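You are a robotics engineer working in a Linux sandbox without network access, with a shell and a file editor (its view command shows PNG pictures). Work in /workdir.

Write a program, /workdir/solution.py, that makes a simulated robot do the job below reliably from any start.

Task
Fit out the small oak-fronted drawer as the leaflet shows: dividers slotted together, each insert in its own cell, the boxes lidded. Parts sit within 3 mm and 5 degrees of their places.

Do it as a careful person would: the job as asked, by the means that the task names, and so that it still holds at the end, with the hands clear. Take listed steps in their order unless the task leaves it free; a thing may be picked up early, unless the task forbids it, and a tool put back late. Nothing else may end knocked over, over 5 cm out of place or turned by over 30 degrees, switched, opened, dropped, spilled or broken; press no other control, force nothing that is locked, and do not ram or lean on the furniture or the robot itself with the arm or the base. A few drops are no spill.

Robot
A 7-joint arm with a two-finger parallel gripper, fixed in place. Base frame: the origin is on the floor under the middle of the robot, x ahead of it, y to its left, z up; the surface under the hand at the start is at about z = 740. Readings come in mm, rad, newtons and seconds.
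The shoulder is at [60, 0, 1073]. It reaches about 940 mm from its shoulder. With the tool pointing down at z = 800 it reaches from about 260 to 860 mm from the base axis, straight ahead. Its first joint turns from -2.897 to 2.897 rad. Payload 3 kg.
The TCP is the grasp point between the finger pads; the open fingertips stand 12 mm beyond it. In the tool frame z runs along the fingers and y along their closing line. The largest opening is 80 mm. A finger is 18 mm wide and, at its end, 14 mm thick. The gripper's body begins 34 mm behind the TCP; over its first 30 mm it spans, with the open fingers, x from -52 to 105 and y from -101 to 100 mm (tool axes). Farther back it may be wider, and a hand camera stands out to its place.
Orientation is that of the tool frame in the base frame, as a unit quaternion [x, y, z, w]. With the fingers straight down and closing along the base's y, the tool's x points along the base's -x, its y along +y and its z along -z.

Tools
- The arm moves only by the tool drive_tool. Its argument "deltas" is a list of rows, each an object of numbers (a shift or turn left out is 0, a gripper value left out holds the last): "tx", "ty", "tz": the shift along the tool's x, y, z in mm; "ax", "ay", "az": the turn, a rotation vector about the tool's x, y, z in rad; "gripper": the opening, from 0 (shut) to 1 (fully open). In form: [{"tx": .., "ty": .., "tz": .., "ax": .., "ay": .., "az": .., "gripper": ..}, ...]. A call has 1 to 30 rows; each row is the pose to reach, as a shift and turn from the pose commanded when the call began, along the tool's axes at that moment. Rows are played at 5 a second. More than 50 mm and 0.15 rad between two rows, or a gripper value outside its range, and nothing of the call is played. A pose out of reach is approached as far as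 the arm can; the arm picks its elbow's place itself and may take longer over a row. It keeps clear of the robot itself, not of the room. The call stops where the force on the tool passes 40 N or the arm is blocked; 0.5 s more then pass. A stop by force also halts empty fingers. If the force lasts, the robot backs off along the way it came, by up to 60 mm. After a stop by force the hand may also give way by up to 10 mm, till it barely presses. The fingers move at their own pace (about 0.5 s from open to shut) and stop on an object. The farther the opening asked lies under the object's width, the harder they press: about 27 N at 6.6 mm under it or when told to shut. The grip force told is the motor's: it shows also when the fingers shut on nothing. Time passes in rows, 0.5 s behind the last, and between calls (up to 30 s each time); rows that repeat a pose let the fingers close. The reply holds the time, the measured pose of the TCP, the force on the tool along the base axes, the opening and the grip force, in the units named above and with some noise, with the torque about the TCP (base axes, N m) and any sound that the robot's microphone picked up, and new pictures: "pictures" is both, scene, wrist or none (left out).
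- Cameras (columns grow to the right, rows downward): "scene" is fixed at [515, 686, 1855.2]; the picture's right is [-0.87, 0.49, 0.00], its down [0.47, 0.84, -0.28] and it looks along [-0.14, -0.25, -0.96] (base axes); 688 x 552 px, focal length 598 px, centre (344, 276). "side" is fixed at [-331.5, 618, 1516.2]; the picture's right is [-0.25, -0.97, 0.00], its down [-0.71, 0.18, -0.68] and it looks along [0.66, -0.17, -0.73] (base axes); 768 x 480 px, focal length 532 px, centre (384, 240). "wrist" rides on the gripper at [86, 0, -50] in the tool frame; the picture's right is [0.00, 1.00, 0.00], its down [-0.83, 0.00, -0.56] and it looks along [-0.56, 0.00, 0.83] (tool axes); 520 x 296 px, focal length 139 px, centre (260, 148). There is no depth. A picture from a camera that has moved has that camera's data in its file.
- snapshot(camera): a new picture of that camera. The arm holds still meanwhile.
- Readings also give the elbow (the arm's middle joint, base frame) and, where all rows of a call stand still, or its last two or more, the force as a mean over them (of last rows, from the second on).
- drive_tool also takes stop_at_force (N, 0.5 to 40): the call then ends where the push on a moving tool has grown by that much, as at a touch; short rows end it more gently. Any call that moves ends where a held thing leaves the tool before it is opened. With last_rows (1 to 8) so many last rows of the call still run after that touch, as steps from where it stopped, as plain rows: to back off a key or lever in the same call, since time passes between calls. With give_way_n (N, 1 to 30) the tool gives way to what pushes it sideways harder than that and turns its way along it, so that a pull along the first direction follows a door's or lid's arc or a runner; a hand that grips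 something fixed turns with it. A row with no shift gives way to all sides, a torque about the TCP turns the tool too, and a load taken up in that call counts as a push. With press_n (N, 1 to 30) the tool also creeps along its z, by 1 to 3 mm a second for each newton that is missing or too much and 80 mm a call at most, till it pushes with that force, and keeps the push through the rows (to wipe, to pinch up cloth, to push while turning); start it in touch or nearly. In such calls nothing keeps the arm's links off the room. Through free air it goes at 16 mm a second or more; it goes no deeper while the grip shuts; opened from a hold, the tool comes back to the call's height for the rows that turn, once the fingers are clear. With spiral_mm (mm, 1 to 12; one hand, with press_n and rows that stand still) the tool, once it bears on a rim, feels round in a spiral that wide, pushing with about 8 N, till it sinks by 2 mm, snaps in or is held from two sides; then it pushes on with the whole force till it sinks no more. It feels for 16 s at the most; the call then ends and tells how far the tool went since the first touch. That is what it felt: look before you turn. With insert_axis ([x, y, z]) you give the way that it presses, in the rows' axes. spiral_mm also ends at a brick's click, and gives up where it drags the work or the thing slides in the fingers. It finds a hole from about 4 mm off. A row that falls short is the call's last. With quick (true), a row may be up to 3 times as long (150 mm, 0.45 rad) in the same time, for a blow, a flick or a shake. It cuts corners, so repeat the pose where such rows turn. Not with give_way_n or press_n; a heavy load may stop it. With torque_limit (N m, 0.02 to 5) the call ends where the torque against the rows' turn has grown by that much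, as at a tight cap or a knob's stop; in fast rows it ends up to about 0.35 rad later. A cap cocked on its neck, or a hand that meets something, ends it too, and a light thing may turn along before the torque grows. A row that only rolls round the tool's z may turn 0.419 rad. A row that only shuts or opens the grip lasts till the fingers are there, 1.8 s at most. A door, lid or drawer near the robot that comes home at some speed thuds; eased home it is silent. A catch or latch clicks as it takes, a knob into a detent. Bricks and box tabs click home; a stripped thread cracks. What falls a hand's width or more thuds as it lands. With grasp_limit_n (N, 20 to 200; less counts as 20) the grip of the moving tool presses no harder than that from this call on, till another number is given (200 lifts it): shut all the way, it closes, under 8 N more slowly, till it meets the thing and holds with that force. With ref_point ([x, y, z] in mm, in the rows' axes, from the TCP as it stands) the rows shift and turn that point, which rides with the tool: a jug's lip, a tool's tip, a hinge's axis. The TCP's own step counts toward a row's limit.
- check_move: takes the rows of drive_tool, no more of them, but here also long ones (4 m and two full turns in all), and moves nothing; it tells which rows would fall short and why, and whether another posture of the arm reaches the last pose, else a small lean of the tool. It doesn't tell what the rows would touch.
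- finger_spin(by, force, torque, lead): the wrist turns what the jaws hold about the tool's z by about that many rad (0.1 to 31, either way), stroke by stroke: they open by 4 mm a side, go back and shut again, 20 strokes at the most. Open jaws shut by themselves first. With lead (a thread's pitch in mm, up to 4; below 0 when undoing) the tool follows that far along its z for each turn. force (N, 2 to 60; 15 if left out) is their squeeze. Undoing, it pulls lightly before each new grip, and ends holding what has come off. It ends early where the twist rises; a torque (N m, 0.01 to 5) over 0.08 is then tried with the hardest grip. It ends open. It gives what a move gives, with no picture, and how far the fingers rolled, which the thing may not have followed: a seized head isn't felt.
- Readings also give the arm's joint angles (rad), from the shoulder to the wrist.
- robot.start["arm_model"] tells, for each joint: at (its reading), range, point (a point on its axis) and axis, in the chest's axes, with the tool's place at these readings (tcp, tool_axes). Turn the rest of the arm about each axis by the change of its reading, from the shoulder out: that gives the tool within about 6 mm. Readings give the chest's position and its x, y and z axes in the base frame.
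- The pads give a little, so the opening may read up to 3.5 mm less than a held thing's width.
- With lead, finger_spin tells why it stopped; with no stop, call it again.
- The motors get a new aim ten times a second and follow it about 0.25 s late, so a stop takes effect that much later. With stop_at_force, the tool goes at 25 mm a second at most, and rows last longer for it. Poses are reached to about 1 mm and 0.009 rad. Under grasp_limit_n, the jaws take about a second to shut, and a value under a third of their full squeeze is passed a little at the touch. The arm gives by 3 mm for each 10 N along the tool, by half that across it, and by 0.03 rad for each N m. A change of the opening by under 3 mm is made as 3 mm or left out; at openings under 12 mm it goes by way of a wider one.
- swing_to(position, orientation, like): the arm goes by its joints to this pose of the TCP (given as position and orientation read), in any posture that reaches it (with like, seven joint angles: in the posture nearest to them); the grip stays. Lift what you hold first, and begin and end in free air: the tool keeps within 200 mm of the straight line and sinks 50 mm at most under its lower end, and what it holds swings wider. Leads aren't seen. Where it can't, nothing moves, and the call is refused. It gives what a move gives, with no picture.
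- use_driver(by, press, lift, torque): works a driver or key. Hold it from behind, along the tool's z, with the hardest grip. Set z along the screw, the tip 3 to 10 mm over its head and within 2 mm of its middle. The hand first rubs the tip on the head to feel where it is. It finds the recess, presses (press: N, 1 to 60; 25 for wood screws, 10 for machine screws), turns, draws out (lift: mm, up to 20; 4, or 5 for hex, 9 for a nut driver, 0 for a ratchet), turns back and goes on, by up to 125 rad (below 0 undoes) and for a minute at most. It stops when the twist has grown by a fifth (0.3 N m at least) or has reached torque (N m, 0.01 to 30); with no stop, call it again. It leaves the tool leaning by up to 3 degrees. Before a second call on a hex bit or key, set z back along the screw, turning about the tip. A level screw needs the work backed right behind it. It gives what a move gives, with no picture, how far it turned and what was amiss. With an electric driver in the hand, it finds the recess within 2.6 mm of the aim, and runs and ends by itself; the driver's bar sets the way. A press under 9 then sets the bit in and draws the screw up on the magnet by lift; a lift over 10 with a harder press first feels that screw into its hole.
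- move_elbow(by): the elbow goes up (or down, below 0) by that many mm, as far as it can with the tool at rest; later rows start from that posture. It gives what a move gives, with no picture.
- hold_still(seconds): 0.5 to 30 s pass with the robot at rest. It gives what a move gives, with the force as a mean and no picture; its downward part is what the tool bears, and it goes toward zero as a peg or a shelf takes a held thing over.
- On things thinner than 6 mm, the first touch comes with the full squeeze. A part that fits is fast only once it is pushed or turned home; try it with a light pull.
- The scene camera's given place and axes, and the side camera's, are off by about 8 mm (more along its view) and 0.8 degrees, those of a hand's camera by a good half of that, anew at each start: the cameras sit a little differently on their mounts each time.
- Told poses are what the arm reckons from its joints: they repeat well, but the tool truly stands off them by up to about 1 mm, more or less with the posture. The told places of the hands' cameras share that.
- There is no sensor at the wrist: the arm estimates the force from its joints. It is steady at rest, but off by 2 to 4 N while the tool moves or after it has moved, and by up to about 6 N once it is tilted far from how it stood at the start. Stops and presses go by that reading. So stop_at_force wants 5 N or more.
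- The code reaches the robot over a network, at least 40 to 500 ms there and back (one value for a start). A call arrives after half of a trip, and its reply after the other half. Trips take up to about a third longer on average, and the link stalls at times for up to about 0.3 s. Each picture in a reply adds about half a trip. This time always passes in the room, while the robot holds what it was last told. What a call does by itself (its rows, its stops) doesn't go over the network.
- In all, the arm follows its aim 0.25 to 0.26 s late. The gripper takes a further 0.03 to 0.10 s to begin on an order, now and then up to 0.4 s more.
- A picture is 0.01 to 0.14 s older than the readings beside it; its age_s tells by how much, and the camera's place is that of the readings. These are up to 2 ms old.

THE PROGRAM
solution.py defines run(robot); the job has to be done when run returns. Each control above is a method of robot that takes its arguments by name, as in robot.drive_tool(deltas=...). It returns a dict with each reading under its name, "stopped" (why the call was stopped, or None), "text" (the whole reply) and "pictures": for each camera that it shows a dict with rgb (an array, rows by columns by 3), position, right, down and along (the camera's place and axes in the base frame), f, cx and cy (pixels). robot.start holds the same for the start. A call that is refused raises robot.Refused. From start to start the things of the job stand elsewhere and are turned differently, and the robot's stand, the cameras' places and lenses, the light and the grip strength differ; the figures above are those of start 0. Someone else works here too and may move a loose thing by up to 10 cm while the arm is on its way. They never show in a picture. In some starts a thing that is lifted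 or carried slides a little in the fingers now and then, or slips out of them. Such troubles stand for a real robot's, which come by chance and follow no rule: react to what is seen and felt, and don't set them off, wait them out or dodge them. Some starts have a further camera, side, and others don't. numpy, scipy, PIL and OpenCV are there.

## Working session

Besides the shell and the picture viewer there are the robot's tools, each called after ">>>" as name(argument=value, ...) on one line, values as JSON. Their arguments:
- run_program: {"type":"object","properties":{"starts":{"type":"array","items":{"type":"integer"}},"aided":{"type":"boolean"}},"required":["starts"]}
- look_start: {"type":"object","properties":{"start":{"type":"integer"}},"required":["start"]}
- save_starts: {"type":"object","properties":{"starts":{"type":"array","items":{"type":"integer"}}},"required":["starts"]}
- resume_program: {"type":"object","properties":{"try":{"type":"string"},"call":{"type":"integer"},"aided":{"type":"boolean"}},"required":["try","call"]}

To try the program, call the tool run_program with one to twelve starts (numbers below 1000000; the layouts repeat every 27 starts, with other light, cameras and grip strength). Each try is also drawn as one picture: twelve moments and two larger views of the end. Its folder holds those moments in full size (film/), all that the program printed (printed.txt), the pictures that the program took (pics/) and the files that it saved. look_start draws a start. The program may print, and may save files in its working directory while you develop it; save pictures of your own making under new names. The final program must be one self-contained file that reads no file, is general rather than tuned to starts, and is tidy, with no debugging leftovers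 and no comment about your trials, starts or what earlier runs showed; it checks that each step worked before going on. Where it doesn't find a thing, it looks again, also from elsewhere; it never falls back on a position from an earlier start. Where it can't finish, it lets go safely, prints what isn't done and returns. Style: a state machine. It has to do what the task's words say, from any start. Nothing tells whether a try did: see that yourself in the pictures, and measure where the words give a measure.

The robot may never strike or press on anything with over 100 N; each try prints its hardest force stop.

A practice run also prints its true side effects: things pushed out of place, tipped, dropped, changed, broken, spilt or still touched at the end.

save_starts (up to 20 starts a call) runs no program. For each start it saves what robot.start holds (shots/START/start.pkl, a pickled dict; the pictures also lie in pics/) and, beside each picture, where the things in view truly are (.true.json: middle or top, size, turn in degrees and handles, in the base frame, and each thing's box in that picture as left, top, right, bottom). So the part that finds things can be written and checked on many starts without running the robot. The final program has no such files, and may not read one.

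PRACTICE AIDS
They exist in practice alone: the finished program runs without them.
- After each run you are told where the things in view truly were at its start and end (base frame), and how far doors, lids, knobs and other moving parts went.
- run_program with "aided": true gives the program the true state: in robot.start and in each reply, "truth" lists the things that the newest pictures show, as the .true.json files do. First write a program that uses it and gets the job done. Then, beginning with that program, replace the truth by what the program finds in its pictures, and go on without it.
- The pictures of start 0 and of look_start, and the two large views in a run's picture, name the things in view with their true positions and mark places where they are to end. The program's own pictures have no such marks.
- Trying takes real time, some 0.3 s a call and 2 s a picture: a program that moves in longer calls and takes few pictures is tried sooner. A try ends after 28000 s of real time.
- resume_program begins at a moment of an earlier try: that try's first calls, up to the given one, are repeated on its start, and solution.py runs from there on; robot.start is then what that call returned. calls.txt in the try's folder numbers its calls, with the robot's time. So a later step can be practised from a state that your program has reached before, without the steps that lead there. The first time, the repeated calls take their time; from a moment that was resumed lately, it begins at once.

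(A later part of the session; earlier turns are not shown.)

View /workdir/v/a.png

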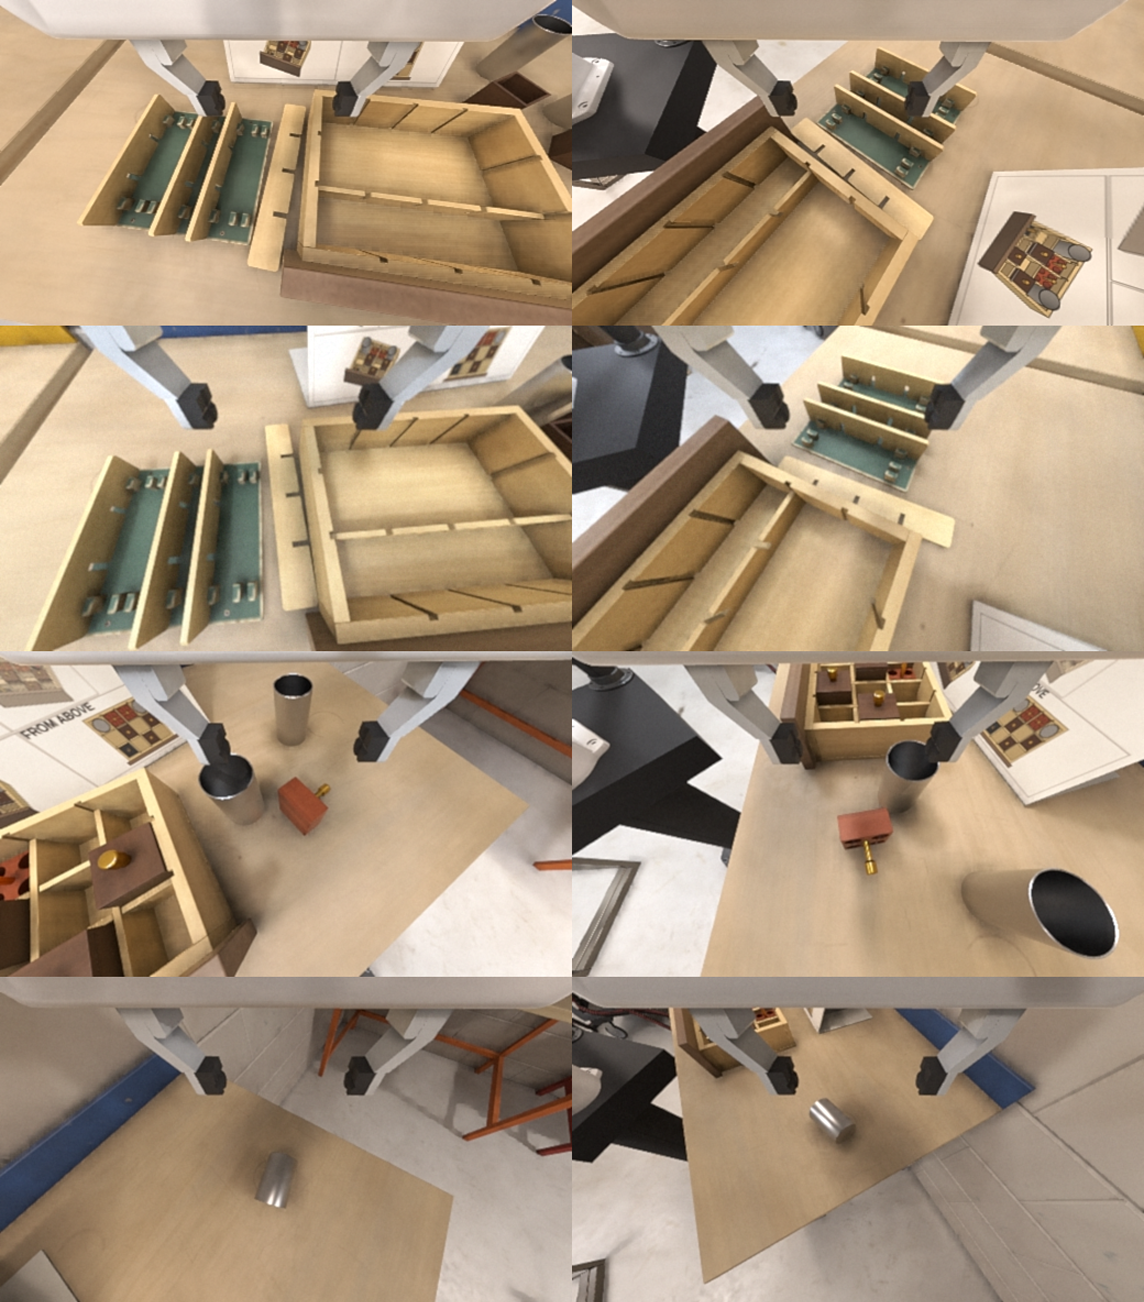

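```bash
cd /workdir; ls; wc -l src/*; cat src/00_head.txt; cat src/10_geometry.py src/20_shapes.py
```

```text
__pycache__
an1.py
an10.py
an11.py
an12.py
an13.py
an14.py
an15.py
an2.py
an3.py
an4.py
an5.py
an6.py
an7.py
an8.py
an9.py
build.sh
core.py
core015.py
core017.py
core018.py
core019.py
core020.py
core028.py
core030.py
d0.pkl
d1.pkl
dev.py
devcfg.json
devlog.py
devrun.py
dh.log
div.pkl
dumphand.py
exp.py
final.py
final.sh
fit0.py
fit1.py
geo.py
lg.sh
m0.pkl
mkdiv.py
mkstate.py
mont.py
old_job.txt
ovm.py
p0.pkl
pics
q.pkl
q2.pkl
r1.txt
r2.txt
replay.py
runs
shots
solution.py
src
src018
src019
src020
src028
src030
start0
state.pkl
states
t1.py
t10.py
t11.py
t12.py
t13.py
t14.py
t2.py
t20.py
t21.py
t22.py
t23.py
t24.py
t25.py
t26.py
t27.py
t28.py
t29.py
t3.py
t30.py
t31.py
t32.py
t4.py
t40.py
t41.py
t42.py
t43.py
t44.py
t45.py
t46.py
t47.py
t48.py
t49.py
t5.py
t50.py
t51.py
t52.py
t53.py
t54.py
t55.py
t56.py
t57.py
t58.py
t59.py
t6.py
t60.py
t7.py
t8.py
t9.py
v
x1.py
x2.py
x3.py
xlib.py
    7 src/00_head.txt
   91 src/10_geometry.py
  254 src/20_shapes.py
  177 src/30_vision.py
  321 src/40_find.py
  124 src/50_arm.py
  239 src/60_plan.py
  664 src/70_job.py
 1877 total
"""Fits out the oak-fronted drawer as its leaflet shows.

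Things are found by fitting models of their edges to the wrist camera's pictures. A state machine (Job) takes the
leaflet's steps in turn: it grasps a part, measures it in the fingers and its seat in the same picture, lowers it by
touch and checks it by sight. A part that slips, catches or has been moved is found again and taken anew.
Lengths are in mm, poses are 4 x 4 matrices, and angles are in degrees unless they are part of a step.
"""
import copy
import itertools
from typing import NamedTuple

import cv2
import numpy as np
from numpy.linalg import inv as inverse
from scipy.spatial.transform import Rotation

TABLE = 740.0
from devlog import dbg, show, dump, MRAD  #DEV


# ----------------------------------------------------------------- geometry

def frame(position=(0, 0, 0), rotation=None):
    pose = np.eye(4)
    pose[:3, 3] = position
    if rotation is not None:
        pose[:3, :3] = rotation
    return pose


def shift(x=0.0, y=0.0, z=0.0):
    return frame((x, y, z))


def turn(axis, degrees):
    return frame(rotation=Rotation.from_euler(axis, degrees, degrees=True).as_matrix())


def flat(x, y, z, yaw):
    return shift(x, y, z) @ turn("z", yaw)


def place(pose, points):
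    return np.asarray(points, float) @ pose[:3, :3].T + pose[:3, 3]


def from_step(step):
    """Pose of a shift (mm) and a rotation vector (rad)."""
    return frame(step[:3], Rotation.from_rotvec(step[3:]).as_matrix())


def to_step(pose):
    return np.r_[pose[:3, 3], Rotation.from_matrix(pose[:3, :3]).as_rotvec()]


def heading(vector):
    return float(np.degrees(np.arctan2(vector[1], vector[0])))


def lean(pose):
    """Angle between a pose's z axis and the vertical, in degrees."""
    return float(np.degrees(np.arccos(np.clip(pose[2, 2], -1, 1))))


def gap_to(a, b):
    return float(np.linalg.norm(a[:3, 3] - b[:3, 3]))


def best(results):
    """Of tuples that begin with a score, the one with the highest."""
    return max(results, key=lambda result: result[0])


def corners(boxes):
    """The corners of boxes (rows x0, x1, y0, y1, z0, z1)."""
    return np.array([point for box in boxes for point in itertools.product(*box.reshape(3, 2))])


def grown(boxes, margin):
    return boxes + np.multiply.outer(margin, (-1, 1) * 3)


def box_distance(points, boxes):
    """Signed distance of each point to the nearest box."""
    out = np.maximum(boxes[:, 0::2] - points[:, None], points[:, None] - boxes[:, 1::2])
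    return (np.linalg.norm(np.maximum(out, 0), axis=2) + np.minimum(out.max(2), 0)).min(1)


def hidden(eye, points, boxes):
    """Which points are hidden from the eye by any of the boxes."""
    ray = eye - points
    ray = np.where(np.abs(ray) < 1e-9, 1e-9, ray)[:, None]
    a = (boxes[:, 0::2] + 0.15 - points[:, None]) / ray
    b = (boxes[:, 1::2] - 0.15 - points[:, None]) / ray
    enter, leave = np.minimum(a, b).max(2), np.maximum(a, b).min(2)
    return ((leave > np.maximum(enter, 0)) & (enter < 1)).any(1)


# ------------------------------------------------------------------- shapes

WALL_TOP, FLOOR, PITCH = 66.0, 8.0, 66.0
HALF_WIDTH, HALF_DEPTH, WALL, GROOVE = 129.0, 96.0, 11.7, 3.65
OAK_TOP, OAK_MIDDLE = 95.0, -117.0
DIVIDER_HEIGHT, SHORT_END, RACK = 40.0, 98.5, 6.0


class Shape:
    """A rigid thing, its origin in the middle of its foot: edges and colours to see, boxes to avoid.

    Its outline is searched for at the given level, and repeats after a turn by `period` degrees.
    """

    def __init__(self, kind, level, period, spacing=3.0):
        self.kind, self.level, self.period, self.spacing = kind, level, period, spacing
        self.spots = {}  # colour: points, each with the way that has to be up for it to count, if any
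        self.edges = np.zeros((0, 10))  # point, tangent, direction of the brighter side, length
        self.boxes = np.zeros((0, 6))
        self.hull = np.zeros((0, 3))  # points on the surface

    def line(self, a, b, bright=(0, 0, 0), least=2):
        a, b = np.array(a, float), np.array(b, float)
        length = np.linalg.norm(b - a)
        tangent, trim = (b - a) / length, min(2.0, length / 5)
        points = np.linspace(a + trim * tangent, b - trim * tangent, max(least, int(length / self.spacing)))
        rest = np.tile(np.r_[tangent, bright, length / len(points)], (len(points), 1))
        self.edges = np.vstack([self.edges, np.c_[points, rest]])

    def circle(self, centre, radius, bright=0, spacing=None):
        spacing = spacing or self.spacing
        angle = np.linspace(0, 2 * np.pi, int(2 * np.pi * radius / spacing), endpoint=False)
        out = np.c_[np.cos(angle), np.sin(angle), 0 * angle]
        along = np.c_[-out[:, 1], out[:, 0], out[:, 2]]
        self.edges = np.vstack([self.edges, np.c_[centre + radius * out, along, bright * out, 0 * angle + spacing]])

    def square(self, half, z, bright=0):
        for s in (-1, 1):
            self.line((-half, s * half, z), (half, s * half, z), (0, s * bright, 0))
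            self.line((s * half, -half, z), (s * half, half, z), (s * bright, 0, 0))

    def cuboid(self, half, low, high):
        self.square(half, low)
        self.square(half, high)
        for x, y in itertools.product((-half, half), repeat=2):
            self.line((x, y, low), (x, y, high))
        self.solid((-half, half), (-half, half), (low, high))

    def paint(self, colour, xs, ys, zs, up=(0, 0, 0)):
        points = np.array([point + up for point in itertools.product(xs, ys, zs)], float)
        self.spots[colour] = np.vstack([self.spots.get(colour, points[:0]), points])

    def solid(self, xs, ys, zs):
        box = np.r_[sorted(xs), sorted(ys), sorted(zs)]
        self.boxes = np.vstack([self.boxes, box])
        ticks = [np.linspace(a, b, 2 + int((b - a) / 10)) for a, b in box.reshape(3, 2)]
        grid = np.stack(np.meshgrid(*ticks), -1).reshape(-1, 3)
        self.hull = np.vstack([self.hull, grid[box_distance(grid, box[None]) > -0.01]])

    def edges_from(self, eye):
        return self.edges

    def only(self, edges):
        """The shape with a choice of its edges."""
        shape = copy.copy(self)
        shape.edges = self.edges[edges]
        return shape

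    @property
    def middle(self):
        return (self.hull.min(0) + self.hull.max(0)) / 2

    @property
    def twists(self):
        """The turns that leave it looking the same."""
        return np.arange(0, 360, self.period or 30)


def drawer_shape():
    """x runs to the right and y to the back, as seen from the oak front."""
    shape = Shape("drawer", WALL_TOP, 360, spacing=6.0)
    a, b, top = HALF_WIDTH, HALF_DEPTH, WALL_TOP
    for axes, reach, span, grooves in (([0, 1, 2], b, a, (-PITCH, 0, PITCH)),
                                       ([1, 0, 2], a, b, (-PITCH / 2, PITCH / 2))):
        def at(*point, axes=axes):
            return [point[k] for k in axes]

        cuts = np.r_[-span, np.add.outer(grooves, (-GROOVE, GROOVE)).ravel(), span].reshape(-1, 2)
        for s in (-1, 1):
            face = s * reach
            for start, end in cuts:
                shape.line(at(start, face, top), at(end, face, top), at(0, s, 0))
                shape.line(at(start, face, FLOOR), at(end, face, FLOOR))
                shape.solid(*at((start, end), (face, face + 4 * s), (0, top)))
            for groove in grooves:
                shape.line(at(groove - GROOVE, face + 4 * s, top), at(groove + GROOVE, face + 4 * s, top), at(0, s, 0))
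                for k in (-1, 1):
                    lip = at(groove + GROOVE * k, face, top)
                    shape.line(at(groove + GROOVE * k, face, FLOOR + 5), lip, at(k, 0, 0))
                    shape.line(at(groove + GROOVE * k, face + 4 * s, top), lip, at(k, 0, 0))
            outer = face + WALL * s
            shape.line(at(-span - WALL, outer, top), at(span + WALL, outer, top))
            shape.solid(*at((-span - WALL, span + WALL), (face + 4 * s, outer), (0, top)))
    back, front, half, high = OAK_MIDDLE + 9, OAK_MIDDLE - 9, 157.0, OAK_TOP
    for y in (back, front):
        shape.line((-half, y, high), (half, y, high))
    for x in (-half, half):
        shape.line((x, back, high), (x, front, high))
        for y in (back, front):
            shape.line((x, y, 10), (x, y, high))
    shape.solid((-half, half), (front, back), (0, high))
    return shape


def divider_shape(kind, spacing=4.0):
    """A thin board along x, with chamfered corners and notches through half its height."""
    shape = Shape(kind, DIVIDER_HEIGHT, 180, spacing)
    top, chamfer = DIVIDER_HEIGHT, 3.0
    if kind == "long divider":
        half, notches, notched, plain, root = 132.5, (-PITCH, 0, PITCH), top, 0, 19.5
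    else:
        half, notches, notched, plain, root = 99.5, (-PITCH / 2, PITCH / 2), 0, top, 20.5
    tip, side = half - 1, 2.88  # where its eased edges are seen
    cuts = np.add.outer(notches, (-GROOVE, GROOVE)).ravel()
    outline = [(chamfer - tip, notched)]
    for start, end in cuts.reshape(-1, 2):
        outline += [(start, notched), (start, root), (end, root), (end, notched)]
    rise = np.sign(plain - notched) * chamfer
    end = [(tip - chamfer, notched), (tip, notched + rise), (tip, plain - rise), (tip - chamfer, plain)]
    outline += end + [(-x, z) for x, z in end[::-1]]
    for (x0, z0), (x1, z1) in zip(outline, outline[1:]):
        shape.line((x0, -side, z0), (x0, side, z0), least=4 if abs(x0) == tip - chamfer else 8)
        for y in (-side, side):
            shape.line((x0, y, z0), (x1, y, z1))
    for start, end in np.r_[chamfer - half, cuts, half - chamfer].reshape(-1, 2):
        shape.solid((start, end), (-3, 3), (notched, root))
    shape.solid((chamfer - half, half - chamfer), (-3, 3), (plain, root))
    for s in (-1, 1):
        shape.solid((s * (half - 2 * chamfer), s * half), (-3, 3), (chamfer, top - chamfer))
        shape.paint("pine", np.linspace(8 - half, half - 8, 8), [0], [top / 2 * (1 + s)], (0, 0, s))
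        shape.paint("pine", np.linspace(8 - half, half - 8, 8), [3 * s], [top / 2], (0, s, 0))
    return shape


def box_shape():
    shape = Shape("box", 56.0, 90)
    shape.cuboid(29, 0, 56)
    shape.square(25.5, 56, bright=1)
    shape.hull = shape.hull[np.abs(shape.hull[:, :2]).max(1) > 25]
    shape.paint("hollow", (-18, 0, 18), (-18, 0, 18), [56])
    shape.paint("walnut", (-29, 29), (-18, 0, 18), (15, 45))
    shape.paint("walnut", (-18, 0, 18), (-29, 29), (15, 45))
    return shape


def lid_shape():
    shape = Shape("lid", 11.6, 90)
    shape.cuboid(29, 6, 11.6)
    shape.solid((-24.5, 24.5), (-24.5, 24.5), (0, 6))
    shape.solid((-7, 7), (-7, 7), (12, 27.5))
    shape.circle((0, 0, 27.5), 7.5, spacing=1.5)
    shape.paint("walnut", (-22, -12, 12, 22), (-22, -12, 12, 22), [11.6])
    shape.paint("brass", (-3, 3), (-3, 3), [28])
    return shape


def block_shape():
    shape = Shape("block", 30.0, 90)
    shape.cuboid(29, 0, 30)
    for x, y in itertools.product((-16, 16), repeat=2):
        shape.circle((x, y, 30), 10.5, bright=1)
    shape.solid((-7, 7), (-7, 7), (30, 68))
    shape.paint("cherry", (-24, -12, 12, 24), (-24, -12, 12, 24), [30])
    return shape


def stand_shape():
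    shape = Shape("stand", 13.5, 90)
    shape.cuboid(29, 0, 13.5)
    shape.solid((-9, 9), (-9, 9), (13.5, 72))
    shape.paint("black", (-23, -13, 13, 23), (-23, -13, 13, 23), [13.5])
    shape.paint("brass", (-3, 3), (-3, 3), [72])
    return shape


class Cup(Shape):
    """A round wall, whose outline depends on where it is seen from."""

    def __init__(self):
        super().__init__("cup", 86.0, 0, spacing=2.0)
        self.edges = self.edges_from((0, 0, 500))
        for angle in np.radians((15, 35, 55, 75)):
            x, y = 29 * np.cos(angle), 29 * np.sin(angle)
            self.solid((-x, x), (-y, y), (0, 86))
        self.paint("steel", (-15, 0, 15), (-15, 0, 15), [86])

    def edges_from(self, eye):
        outline, away = Shape(self.kind, self.level, self.period, self.spacing), np.hypot(*eye[:2])
        inside = eye[2] > self.level + away / 6
        outline.circle((0, 0, self.level), 27.8 if inside else 29, bright=inside)
        outline.circle((0, 0, 0), 29)
        for side in (-1, 1) if away > 35 else ():
            angle = np.arctan2(eye[1], eye[0]) + side * np.arccos(29 / away)
            x, y = 29 * np.cos(angle), 29 * np.sin(angle)
            outline.line((x, y, 0), (x, y, self.level))
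        return outline.edges


def leaflet_shape():
    """A board that leans back from its lower edge, on a plate."""
    shape = Shape("leaflet", 4.0, 360, spacing=6.0)
    half, length, board = 209.0, 300.0, shift(z=4) @ turn("x", -30)
    rim = place(board, [(-half, 0, length), (-half, 0, 0), (half, 0, 0), (half, 0, length)])
    for a, b, inward in zip(rim, rim[1:], ((1, 0, 0), (0, 0.5, 0.87), (-1, 0, 0))):
        shape.line(a, b, inward)
    for x, z in itertools.product(np.linspace(8 - half, half - 8, 9), (8, 100, 200)):
        shape.paint("paper", *place(board, (x, 0, z))[:, None])
    for low in np.arange(0, length, 30):
        (_, _, z0), (_, y, z1) = place(board, [(0, 0, low), (0, 0, low + 30)])
        shape.solid((-half, half), (y, rim[0, 1] + 4), (z0, z1))
    grid = itertools.product(np.linspace(-half, half, 36), [0], np.linspace(0, length, 31))
    shape.hull = place(board, list(grid))
    return shape


def hand_boxes(gap):
    """The gripper, its camera and the wrist in the tool frame, for an opening."""
    half = gap / 2
    fingers = [[-w, w, *sorted((s * (half + near), s * (half + far))), low, high]
               for s in (-1, 1)
               for w, near, far, low, high in ((9, 0, 14, -8, 12), (10, 2, 21, -22, -8), (11, 4, 27, -34, -22))]
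    return np.array(fingers + [[-19, 19, -102, 102, -50, -34], [-27, 27, -104, 104, -110, -50],
                               [-53, -19, -18, 18, -90, -46], [76, 114, -22, 22, -88, -49],
                               [19, 114, -22, 22, -112, -70], [-55, 55, -95, 55, -290, -110]], float)


DRAWER, LEAFLET = drawer_shape(), leaflet_shape()
SHAPES = {shape.kind: shape for shape in (divider_shape("long divider"), divider_shape("short divider"), box_shape(),
                                          lid_shape(), block_shape(), stand_shape(), Cup())}


class Body:
    """A shape and where it is believed to be."""

    def __init__(self, shape, pose):
        self.shape, self.pose = shape, pose
        self.kind, self.score = shape.kind, 0.0

    @property
    def fallen(self):
        """Whether it does not stand upright on the table or in the dividers' rack."""
        return lean(self.pose) > 2.5 or self.pose[2, 3] > TABLE + RACK + 2
```

```bash
cd /workdir; cat src/30_vision.py src/40_find.py
```

```text
# ------------------------------------------------------------------- vision

def spread(across, up, tip, yaw):
    """Standard deviations of a pose: shifts in mm, turns in degrees."""
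    return np.r_[across, across, up, np.radians([tip, tip, yaw])]


ON_TABLE = spread(20, 0, 0, 20)
FITTED = spread(2, 3, 3, 3)  # of a part that may lie in any way
MOUNT_SLACK = spread(4, 7, 0.6, 0.6)  # of a camera as told
CAMERA_SLACK = spread(0.7, 0.7, 0.15, 0.15)  # of the wrist camera once its mount is known


class View:
    """One picture, with the pose of its camera and, for the wrist camera, of the hand."""

    def __init__(self, picture, mount=None):
        self.rgb = picture["rgb"]
        self.image = cv2.GaussianBlur((self.rgb.astype(np.float32) / 255) ** 2.2, (0, 0), 0.6)
        self.logs = np.log(cv2.GaussianBlur(self.rgb.astype(np.float32), (0, 0), 0.5) + 8)
        self.table_colour = None
        axes = Rotation.from_matrix(np.c_[picture["right"], picture["down"], picture["along"]])
        self.told = frame(picture["position"], axes.as_matrix())
        self.pose, self.slack = (self.told, MOUNT_SLACK) if mount is None else (self.told @ mount, CAMERA_SLACK)
        self.focal = picture["f"]
        self.centre = np.array([picture["cx"], picture["cy"]]) - 0.5
        self.hand_in_camera = np.eye(4)
        self.riders = []  # what moves with the hand and blocks the view: poses in the tool frame, and boxes

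    @property
    def hand(self):
        return self.pose @ self.hand_in_camera

    def from_hand(self):
        """The same view in the tool frame."""
        view = copy.copy(self)
        view.pose = inverse(self.hand_in_camera)
        return view

    def project(self, points):
        """Pixels and depths of points of the base frame."""
        local = place(inverse(self.pose), points)
        depth = np.maximum(local[..., 2], 1e-3)
        return self.centre + self.focal * local[..., :2] / depth[..., None], depth

    def sees(self, points, bodies=()):
        pixels, depth = self.project(points)
        size = np.array(self.rgb.shape[1::-1])
        seen = (depth > 25) & (pixels > 4).all(1) & (pixels < size - 5).all(1)
        screens = [(body.pose, body.shape.boxes) for body in bodies]
        screens += [(self.hand @ pose, boxes) for pose, boxes in self.riders]
        for pose, boxes in screens:
            back = inverse(pose)
            seen[seen] = ~hidden(place(back, self.pose[:3, 3]), place(back, points[seen]), boxes)
        return seen

    def sample(self, pixels, image=None):
        pixels = np.clip(pixels, -9, 9999).astype(np.float32)
        return cv2.remap(self.image if image is None else image, pixels[..., 0], pixels[..., 1],
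                         cv2.INTER_LINEAR if image is not None else cv2.INTER_CUBIC,
                         borderMode=cv2.BORDER_REPLICATE)


def strength(contrast):
    """How far a step in colour counts as an edge, from 0 to 1."""
    return np.clip((contrast - 0.015) / 0.07, 0, 1) ** 2


class Edges:
    """The edges of a body that a view should show, and where the picture has them."""

    def __init__(self, view, body, scene):
        self.view, self.body = view, body
        edges = body.shape.edges_from(place(inverse(body.pose), view.pose[:3, 3]))
        edges = edges[view.sees(place(body.pose, edges[:, :3]), [body] + [b for b in scene if b is not body])]
        pixels, along = self.pixels(edges[:, :3]), self.pixels(edges[:, :3] + edges[:, 3:6])
        length = np.linalg.norm(along - pixels, axis=1)
        keep = length > 0.12
        edges, pixels, along = edges[keep], pixels[keep], ((along - pixels) / (length[:, None] + 1e-9))[keep]
        self.points, self.along = edges[:, :3], along
        self.normal = np.c_[-along[:, 1], along[:, 0]]
        self.polarity = np.sign(((self.pixels(edges[:, :3] + edges[:, 6:9]) - pixels) * self.normal).sum(1))
        self.density = np.minimum(length[keep] * edges[:, 9] / 3, 1)
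        self.found, self.contrast = pixels, np.zeros(len(pixels))

    def pixels(self, points):
        return self.view.project(place(self.body.pose, points))[0]

    def profiles(self, reach):
        """Offsets across the edges, and at each the size of the step in colour, its peaks, and their contrast."""
        offsets = np.arange(-reach - 1, reach + 1.01, 0.25)
        across = self.pixels(self.points)[:, None] + offsets[:, None] * self.normal[:, None]
        colour = sum(self.view.sample(across + k * self.along[:, None]) for k in (-1, 0, 1)) / 3
        slope = colour[:, 4:] - colour[:, :-4]
        size = np.sqrt((slope ** 2).mean(2)) * (slope.sum(2) * self.polarity[:, None] >= 0)
        peak = size[:, 1:-1] * ((size[:, 1:-1] >= size[:, 2:]) & (size[:, 1:-1] >= size[:, :-2]))
        return offsets[3:-3], size, peak, peak / (colour[:, 3:-3].mean(2) + 0.03) / 2.5

    def measure(self, reach):
        """Finds the nearest strong step in colour across each edge, within reach pixels."""
        if not len(self.points):
            return self
        offsets, size, peak, contrast = self.profiles(reach)
        rows, best = np.arange(len(peak)), (peak * np.exp(-0.5 * (offsets / (0.6 * reach)) ** 2)).argmax(1)
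        before, here, after = (size[rows, best + k] for k in range(3))
        bend = np.minimum(before - 2 * here + after, -1e-6)
        offset = offsets[best] + 0.25 * np.clip(0.5 * (before - after) / bend, -1, 1)
        self.found, self.contrast = self.pixels(self.points) + offset[:, None] * self.normal, contrast[rows, best]
        return self

    def votes(self, pose, steps, reach=24):
        """For each step of the body along the axes of pose, how many of its edges would then lie on one."""
        if not len(self.points):
            return np.zeros(len(steps))
        offsets, _, _, contrast = self.profiles(reach)
        nearness = 1 / (1 + (np.subtract.outer(offsets, offsets) / 0.9) ** 2) ** 2
        worth = (strength(contrast)[:, :, None] * nearness).max(1)
        index = np.clip((self.slopes(pose) @ steps.T - offsets[0]) * 4 + 0.5, 0, len(offsets) - 1).astype(int)
        return np.take_along_axis(worth, index, 1).sum(0)

    def misses(self):
        return ((self.found - self.pixels(self.points)) * self.normal).sum(1)

    def weights(self, scale):
        return self.density * strength(self.contrast) / (1 + (self.misses() / scale) ** 2) ** 2

    def slopes(self, pose):
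        """How far the edges move in the picture for a small step of the body along the axes of pose."""
        world = place(self.body.pose, self.points)
        local = place(inverse(self.view.pose), world)
        pull = np.c_[self.normal, -(self.normal * local[:, :2]).sum(1) / local[:, 2]]
        pull = self.view.focal / local[:, 2:] * pull @ self.view.pose[:3, :3].T @ pose[:3, :3]
        return np.c_[pull, np.cross(place(inverse(pose), world), pull)]


class Freedom:
    """Lets bodies or cameras step in a fit, along their own axes or a pivot's, with a prior spread."""

    def __init__(self, things, sigma, pivot=None):
        self.things, self.sigma = things, np.asarray(sigma, float)
        self.pivot = np.eye(4) if pivot is None else pivot
        self.step = np.zeros(6)

    def slopes(self, edges):
        if edges.body in self.things:
            return edges.slopes(edges.body.pose @ self.pivot) * self.sigma
        if edges.view in self.things:
            return -edges.slopes(edges.view.pose @ self.pivot) * self.sigma
        return np.zeros((len(edges.points), 6))

    def advance(self, step):
        self.step += step
        for thing in self.things:
            thing.pose = thing.pose @ self.pivot @ from_step(step * self.sigma) @ inverse(self.pivot)


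def fit(views, bodies, freedoms, scene=(), reaches=(4, 2.5, 1.5, 1.5)):
    """Moves what is free until the bodies' edges lie on those in the pictures. Returns the edges."""
    scene = list(dict.fromkeys([*bodies, *scene]))
    for reach in reaches:
        seen = [Edges(view, body, scene).measure(reach) for view in views for body in bodies]
        for scale in (0.8 * reach, 0.55 * reach, 0.4 * reach):
            slopes = np.vstack([np.hstack([free.slopes(edges) for free in freedoms]) for edges in seen])
            weights = np.concatenate([edges.weights(scale) for edges in seen]) / 0.6 ** 2
            misses = np.concatenate([edges.misses() for edges in seen])
            steps = np.linalg.solve(slopes.T @ (slopes * weights[:, None]) + np.eye(slopes.shape[1]),
                                    slopes.T @ (weights * misses) - np.concatenate([f.step for f in freedoms]))
            for free, step in zip(freedoms, steps.reshape(-1, 6)):
                free.advance(step)
    return seen


def support(seen):
    """The share of the expected edges that the pictures bear out."""
    return sum(edges.weights(1.2).sum() for edges in seen) / (sum(edges.density.sum() for edges in seen) + 5)


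# ------------------------------------------------------------------ finding

# Ranges of lightness, log(red / green) and log(blue / green), each against the table's.
COLOURS = {
    "walnut": ((-1.4, -0.25), (0.01, 0.22), (-0.2, 0.16)),
    "hollow": ((-4.0, -0.9), (0.0, 0.6), (-0.5, 0.16)),
    "cherry": ((-4.0, 0.1), (0.28, 2.0), (-2.0, 0.2)),
    "black": ((-2.0, -0.4), (-0.25, -0.04), (0.11, 0.35)),
    "steel": ((-4.0, 1.0), (-0.25, -0.03), (0.11, 0.35)),
    "paper": ((-0.3, 1.0), (-0.25, -0.02), (0.06, 0.35)),
    "brass": ((-1.5, 1.0), (-0.2, 0.4), (-2.0, -0.2)),
    "pine": ((-0.15, 1.0), (-0.18, 0.1), (-0.25, 0.08)),
}


def tones(logs):
    return np.stack([logs.mean(-1), logs[..., 0] - logs[..., 1], logs[..., 2] - logs[..., 1]], -1)


def logs_at(view, points):
    return view.sample(view.project(points)[0][:, None], view.logs)[:, 0]


def table_colour(view, scene):
    """The table's colour in a view, taken from around the drawer (the first body of the scene)."""
    if view.table_colour is None:
        grid = np.stack(np.meshgrid(np.arange(-480, 560, 15), np.arange(-170, 400, 15), [0]), -1).reshape(-1, 3)
        points = place(scene[0].pose, grid)
        points = points[view.sees(points, scene)]
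        nearest = np.argsort(np.linalg.norm(points - view.pose[:3, 3], axis=1))[:900]
        found = tones(logs_at(view, points[nearest])) if len(points) else np.zeros((1, 3))
        view.table_colour = np.median(found[found[:, 0] >= np.percentile(found[:, 0], 30)], 0)
    return view.table_colour


def shows(colour, logs, table):
    """How well pixels agree with a colour, from 0 to 1."""
    found = tones(logs) - table
    excess = (found - np.clip(found, *np.transpose(COLOURS[colour]))) / (0.12, 0.03, 0.04)
    return np.exp(-0.5 * (excess ** 2).sum(-1))


def colour_match(body, views, scene):
    """How well the pictures show the body's colours where it is believed to be, from 0 to 1."""
    others = [body] + [other for other in scene if other is not body]
    shares = []
    for colour, spots in body.shape.spots.items():
        lit = (spots[:, 3:] @ body.pose[2, :3] > 0.6) | ~spots[:, 3:].any(1)
        points, matches = place(body.pose, spots[lit, :3]), []
        for view in views:
            seen = points[view.sees(points, others)]
            if len(seen):
                matches.extend(shows(colour, logs_at(view, seen), table_colour(view, scene)))
        shares.append((np.sum(matches) + 0.25) / (len(matches) + 0.5))
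    return float(np.mean(shares)) if shares else 1.0


def edge_map(logs):
    """An image's edges, as complex numbers of twice the direction across them."""
    slope = (cv2.Scharr(logs, -1, 1, 0) + 1j * cv2.Scharr(logs, -1, 0, 1)) / 16
    tensor = (slope ** 2).mean(2)
    return tensor / (np.abs(tensor) + 0.15 ** 2)


def edge_field(views, scene, grid):
    """The pictures' edges laid onto a level grid."""
    total, weights = 0, 0
    for view in views:
        coarse = grid[1::3, 1::3]
        points = coarse.reshape(-1, 3)
        weight = view.sees(points, scene) * (300 / np.linalg.norm(points - view.pose[:3, 3], axis=1)) ** 3
        weight = cv2.resize(weight.reshape(coarse.shape[:2]), grid.shape[1::-1])
        total = total + weight * edge_map(view.sample(view.project(grid)[0], view.logs))
        weights = weights + weight
    return total / (weights + 0.05 * weights.max() + 1e-9)


def candidates(shape, views, scene, centre, radius, foot, cell, count):
    """The poses at which the shape's outline fits the pictures best, within radius of a centre."""
    outline = shape.edges[(np.abs(shape.edges[:, 2] - shape.level) < 0.1) & (np.abs(shape.edges[:, 5]) < 0.1)]
    size = np.linalg.norm(outline[:, :2], axis=1).max()
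    ticks = np.arange(-radius - size, radius + size, cell)
    grid = np.stack(np.meshgrid(centre[0] + ticks, centre[1] + ticks, [foot + shape.level]), -1)[:, :, 0]
    field = edge_field(views, scene, grid)
    planes = [cv2.GaussianBlur(part.astype(np.float32), (0, 0), 0.6) for part in (field.real, field.imag)]
    half = int(size / cell) + 2
    yaws = np.arange(0, shape.period, np.degrees(1.2 * cell / size)) if shape.period else np.zeros(1)
    top, top_yaw = np.full(field.shape, -1.0, np.float32), np.zeros(field.shape)
    for yaw in yaws[yaws < 180]:
        turned = turn("z", yaw)
        column, row = (place(turned, outline[:, :3])[:, :2] / cell + half + 0.5).astype(int).T
        along = place(turned, outline[:, 3:6]) @ (1, 1j, 0)
        kernel = np.zeros((2 * half + 1,) * 2, complex)
        np.add.at(kernel, (row, column), -along ** 2 * outline[:, 9] / outline[:, 9].sum())
        score = sum(cv2.filter2D(plane, -1, part.astype(np.float32), borderType=cv2.BORDER_CONSTANT)
                    for plane, part in zip(planes, (kernel.real, kernel.imag)))
        top_yaw[score > top] = yaw
        top = np.maximum(top, score)
    peaks = np.argwhere((top >= cv2.dilate(top, np.ones((3, 3)))) & (top > 0.05))
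    peaks = peaks[np.argsort(-top[tuple(peaks.T)])[:count]]
    return [flat(*grid[row, column, :2], foot, top_yaw[row, column] + flip)
            for row, column in peaks for flip in ((0, 180) if shape.period > 180 else (0,))]


def likeness(body, views, scene, reach=1.5):
    """How well the pictures bear out the body, by its edges and its colours."""
    seen = [Edges(view, body, scene).measure(reach) for view in views]
    return support(seen) * colour_match(body, views, scene)


def refine(body, views, scene, sigma=ON_TABLE, reaches=(4, 2.5, 1.5), loose=True):
    """Fits a body's pose, letting each camera be off a little. Returns its likeness."""
    told = [view.pose for view in views]
    slack = [Freedom([view], view.slack) for view in views if loose]
    seen = fit(views, [body], [Freedom([body], sigma)] + slack, scene, reaches)
    score = support(seen) * colour_match(body, views, scene)
    for view, pose in zip(views, told):
        view.pose = pose
    return score


def overlaps(a, b):
    """Whether two bodies would take up the same room, or one would pass for a wall of the drawer."""
    least = 4 if DRAWER in (a.shape, b.shape) else -2
    for one, other in ((a, b), (b, a)):
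        for points, limit in ((one.shape.hull[::3], least), (one.shape.boxes.reshape(-1, 3, 2).mean(2), least + 4)):
            if box_distance(place(inverse(other.pose) @ one.pose, points), other.shape.boxes).min() < limit:
                return True
    return False


def find(shape, views, scene, centre, radius, wanted=1, foot=TABLE, cell=3.0, count=60, enough=0.45):
    """Up to `wanted` bodies of a shape that stand near a centre, clear of the scene, the best first."""
    twins = [other for other in scene if other.shape.level == shape.level]
    sideways = (0, -3.5, 3.5) if "divider" in shape.kind else (0,)  # a thin outline may match by one side alone
    ranked = []
    for pose in candidates(shape, views, scene, centre, radius, foot, cell, count):
        guesses = [Body(shape, pose @ shift(y=y)) for y in sideways]
        if not any(overlaps(guesses[0], other) for other in twins):
            for body in guesses:
                body.score = likeness(body, views, scene, reach=3)
            ranked.append(max(guesses, key=lambda body: body.score))
    ranked.sort(key=lambda body: -body.score)
    for body in ranked[:4 + 4 * wanted]:
        body.score = refine(body, views, scene)
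    found = []
    for body in sorted(ranked[:4 + 4 * wanted], key=lambda body: -body.score):
        if body.score > enough and not any(overlaps(body, other) for other in [*scene, *found]):
            found.append(body)
    return found[:wanted]


def find_mount(views, drawer):
    """The worst view's support, the camera's pose on its mount and the drawer's pose, by views from all round."""
    def attempt(ahead):
        mount, body = shift(z=ahead), Body(DRAWER, drawer.pose)
        for view in views:
            view.pose = view.told @ mount
        for reaches, slack in (((12, 8, 6, 4, 3), []), ((4, 2.5, 1.5, 1.5), views)):
            free = Freedom(views, MOUNT_SLACK)
            seen = fit(views, [body], [free, Freedom([body], ON_TABLE)]
                       + [Freedom([view], CAMERA_SLACK) for view in slack], reaches=reaches)
            mount = mount @ from_step(free.step * free.sigma)
        return min(support([edges]) for edges in seen), mount, body.pose

    return best(map(attempt, (0, -8, 8, -16, 16)))


def best_fit(shape, views, scene, guesses, sigma):
    """The score and the pose of the best fit of a shape from any of the guessed poses."""
    def attempt(guess):
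        body = Body(shape, guess)
        edges = support(fit(views, [body], [Freedom([body], sigma, shift(*shape.middle))], scene))
        return (edges + 0.2) * (colour_match(body, views, scene) + 0.2) / 1.44, body.pose

    return best(map(attempt, guesses))


def either_way_up(shape, views, scene, guesses):
    """As best_fit, for a part that may lie in any way and may look much the same upside down."""
    pose, middle = best_fit(shape, views, scene, guesses, FITTED)[1], shift(*shape.middle)
    flips = [pose @ middle @ turn("x", angle) @ inverse(middle) for angle in (0, 180)]
    return best_fit(shape, views, scene, flips, FITTED)


class Traces:
    """What a view shows of things that are not in the scene: their edges, and where a shape's colours are."""

    def __init__(self, view, scene, shape):
        self.view, known = view, np.zeros(view.rgb.shape[:2], np.uint8)
        for body in scene:
            edges = Edges(view, body, scene)
            ends = edges.found[:, None] + 5 * edges.along[:, None] * [[-1], [1]]
            cv2.polylines(known, list(ends.round().astype(np.int32)), False, 1, 3)
        pixels = np.stack(np.meshgrid(*map(np.arange, known.shape[::-1])), -1).reshape(-1, 2)
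        rays = place(view.pose, 200 * np.c_[(pixels - view.centre) / view.focal, np.ones(len(pixels))])
        clear = view.sees(rays).reshape(known.shape)
        self.edges = edge_map(view.logs) * clear * (known == 0)
        colours = [shows(colour, view.logs, table_colour(view, scene)) for colour in shape.spots]
        self.colours = np.where(clear, np.max(colours, 0), 0.5).astype(np.float32)

    def rate(self, edges, spots, poses, blur):
        """For each pose, how much of the edges lies near the view's, and how many spots have the right colour."""
        view, poses = self.view, (inverse(self.view.pose) @ poses).astype(np.float32)
        field = cv2.GaussianBlur(np.dstack([self.edges.real, self.edges.imag]).astype(np.float32), (0, 0), blur)
        field = field.view(np.complex64)[..., 0] * np.float32(np.hypot(1, blur))
        field /= np.maximum(np.abs(field), 1)

        def look_up(image, points):
            x, y, z = (poses[:, :3, :3] @ points.T.astype(np.float32) + poses[:, :3, 3:]).transpose(1, 0, 2)
            rays = (x + 1j * y) / np.maximum(z, 20)
            column = np.clip(rays.real * view.focal + view.centre[0] + 0.5, 0, image.shape[1] - 1).astype(int)
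            row = np.clip(rays.imag * view.focal + view.centre[1] + 0.5, 0, image.shape[0] - 1).astype(int)
            return image[row, column], rays

        across, rays = look_up(field, edges[:, :3])
        x, y, z = (poses[:, :3, :3] @ edges[:, 3:6].T.astype(np.float32)).transpose(1, 0, 2)
        along = (x + 1j * y - rays * z) ** 2
        agreement = -(across * along.conj()).real / (np.abs(along) + 0.05)
        return agreement.mean(1), look_up(self.colours, spots)[0].mean(1)


def tumbled(shape, views, scene, lost, radius):
    """Likely poses of a part that has fallen from a pose, and may lie any way up within about a radius."""
    random, middle = np.random.default_rng(0), shape.middle
    traces = [Traces(view, scene, shape) for view in views]
    edges = shape.edges[random.choice(len(shape.edges), 60, p=shape.edges[:, 9] / shape.edges[:, 9].sum())]
    edges[:, :3] -= middle
    spots = random.permutation(np.vstack(list(shape.spots.values())))[:16, :3] - middle
    hull = corners(shape.boxes) - middle
    size = np.hypot(np.roll(np.abs(hull).max(0), 1), np.roll(np.abs(hull).max(0), 2))

    def scattered(poses, count, shifts, angles):
        poses = np.repeat(poses, count, 0)
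        steps = random.normal(size=(len(poses), 6)) * random.uniform(0, 1.6, (len(poses), 1))
        poses[:, :3, 3] += steps[:, :3] * shifts
        poses[:, :3, :3] = poses[:, :3, :3] @ Rotation.from_euler("xyz", steps[:, 3:] * angles).as_matrix()
        return poses

    def feet(poses):
        return (poses[:, 2, :3] @ hull.T).min(1) + poses[:, 2, 3]

    def rated(poses, blur):
        def part(poses):
            lines, colours = np.mean([trace.rate(edges, spots, poses, blur) for trace in traces], 0)
            return lines * (colours + 0.3) - np.maximum(TABLE - 3 - feet(poses), 0) / 100

        return np.concatenate([part(poses[k:k + 20000]) for k in range(0, len(poses), 20000)])

    start = flat(*place(lost, middle), heading(lost[:3, 0]))
    poses = scattered(start[None], 200000, (radius, radius, 0), np.minimum(1600 / size ** 1.8, 1.5) * (1, 0.8, 1.6))
    poses[:, 2, 3] += TABLE + np.maximum(random.uniform(-30, 90, len(poses)), 0) - feet(poses)
    scores = rated(poses, 4)
    for keep, blur, step in ((500, 4, 7), (300, 3, 5), (200, 2, 4), (150, 1.5, 3), (100, 1, 2), (100, 1, 1)):
        brood = scattered(poses[np.argsort(-scores)[:keep]], 60, step, 1.5 * step / size)
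        marks = rated(brood, blur).reshape(keep, -1)
        poses, scores = brood.reshape(keep, -1, 4, 4)[np.arange(keep), marks.argmax(1)], marks.max(1)
    found = []
    for pose in poses[np.argsort(-scores)]:
        if all(gap_to(pose, other) > 12 for other in found):
            found.append(pose)
    flips = [turn(axis, angle) for axis, angle in zip("xxxyy", (90, 180, 270, 90, 270))]
    found = found[:8] + [pose @ flip for pose in found[:2] for flip in flips]
    return [pose @ shift(*-middle) for pose in found]


# Ways in which a part can move between two fingers: along them, downward, and round their closing line.
SLIDES = np.array(list(itertools.product(np.arange(-5, 5.1, 0.25), [0], np.arange(-9, 2.1, 0.5),
                                         [0], np.arange(-0.1, 0.101, 0.005), [0])))


def grip_pivot(held):
    """The grasp point in a held part's frame, with y along the closing line and z up."""
    tcp = inverse(held)
    return flat(*tcp[:3, 3], heading(tcp[:3, 1]) - 90)


def pose_in_hand(shape, held, views, twirl):
    """A part's pose in the tool frame by views: near `held`, unless it has clearly slid or turned."""
    views, pivot = [view.from_hand() for view in views], grip_pivot(held)
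    size = np.linalg.norm(SLIDES * (1, 0, 1, 0, 100, 0), axis=1)
    doubt = 0.02 * np.minimum(size, 1) ** 2 + size / 1000

    def attempt(slide):
        body = Body(shape, held @ pivot @ shift(*slide) @ inverse(pivot))
        for _ in range(2):
            seen = fit(views, [body], [Freedom([body], (0.2, 0.7, 0.2, 0.005, 0.002, twirl), pivot)])
            votes = sum(edges.votes(body.pose @ pivot, SLIDES) for edges in seen)
            worth = votes / (sum(len(edges.points) for edges in seen) + 1) - doubt
            body.pose = body.pose @ pivot @ from_step(SLIDES[worth.argmax()]) @ inverse(pivot)
        seen = fit(views, [body], [Freedom([body], (0.3, 0.5, 0.3, 0.004, 0.002, twirl), pivot)], reaches=(2, 1.5))
        return support(seen) - 0.06 * any(slide), body.pose

    score, pose = attempt((0, 0, 0))
    if score < 0.6:
        score, pose = best([(score, pose), *map(attempt, ((0, 0, -9), (0, 0, -18), (-6, 0, 0), (6, 0, 0)))])
    dbg("in hand", len(views), score, to_step(inverse(held @ pivot) @ pose @ pivot) * MRAD)  #DEV
    show("hand", views[-1], [Edges(views[-1], Body(shape, pose), []).measure(1.5)])  #DEV
    return pose


def divider_in_hand(kind, held, view, doubt=0.0):
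    """A divider's pose in the tool frame as if it were level, and how far it has tipped there (rad).

    Its width under the camera tells the tip. The brink of its end or notch tells a slide of up to `doubt` mm.
    """
    body, view, pivot = Body(divider_shape(kind, spacing=1.3), held), view.from_hand(), grip_pivot(held)
    seen = fit([view], [body], [Freedom([body], (0, 0.4, 0, 0.002, 0.04, 0.004), pivot)], reaches=(3, 2.5, 2, 1.5))
    step = to_step(inverse(held @ pivot) @ body.pose @ pivot)
    eye = place(inverse(held), view.pose[:3, 3])[0]
    brink = Body(Shape(kind, 0, 0), held @ pivot @ from_step(step * (0, 1, 0, 1, 0, 1)) @ inverse(pivot))
    if kind == "long divider":
        x, z, bright = np.sign(eye) * (PITCH + GROOVE), DIVIDER_HEIGHT, np.sign(eye)
    else:
        x, z, bright = np.sign(eye) * SHORT_END, DIVIDER_HEIGHT - 3 if abs(eye) < SHORT_END else 3, 0
    brink.shape.line((x, -3, z), (x, 3, z), (bright, 0, 0), least=8)
    slides = np.outer(np.linspace(-doubt, doubt, 81), (1, 0, 0, 0, 0, 0))
    worth = Edges(view, brink, []).votes(brink.pose, slides) - np.abs(slides[:, 0]) * 0.3
    dbg("in hand", worth.max(), slides[worth.argmax(), 0], step * MRAD)  #DEV
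    show("hand", view, seen + [Edges(view, Body(brink.shape, brink.pose @ from_step(slides[worth.argmax()])), []).measure(1)])  #DEV
    return brink.pose @ from_step(slides[worth.argmax()]), to_step(inverse(held) @ body.pose)[4]
```

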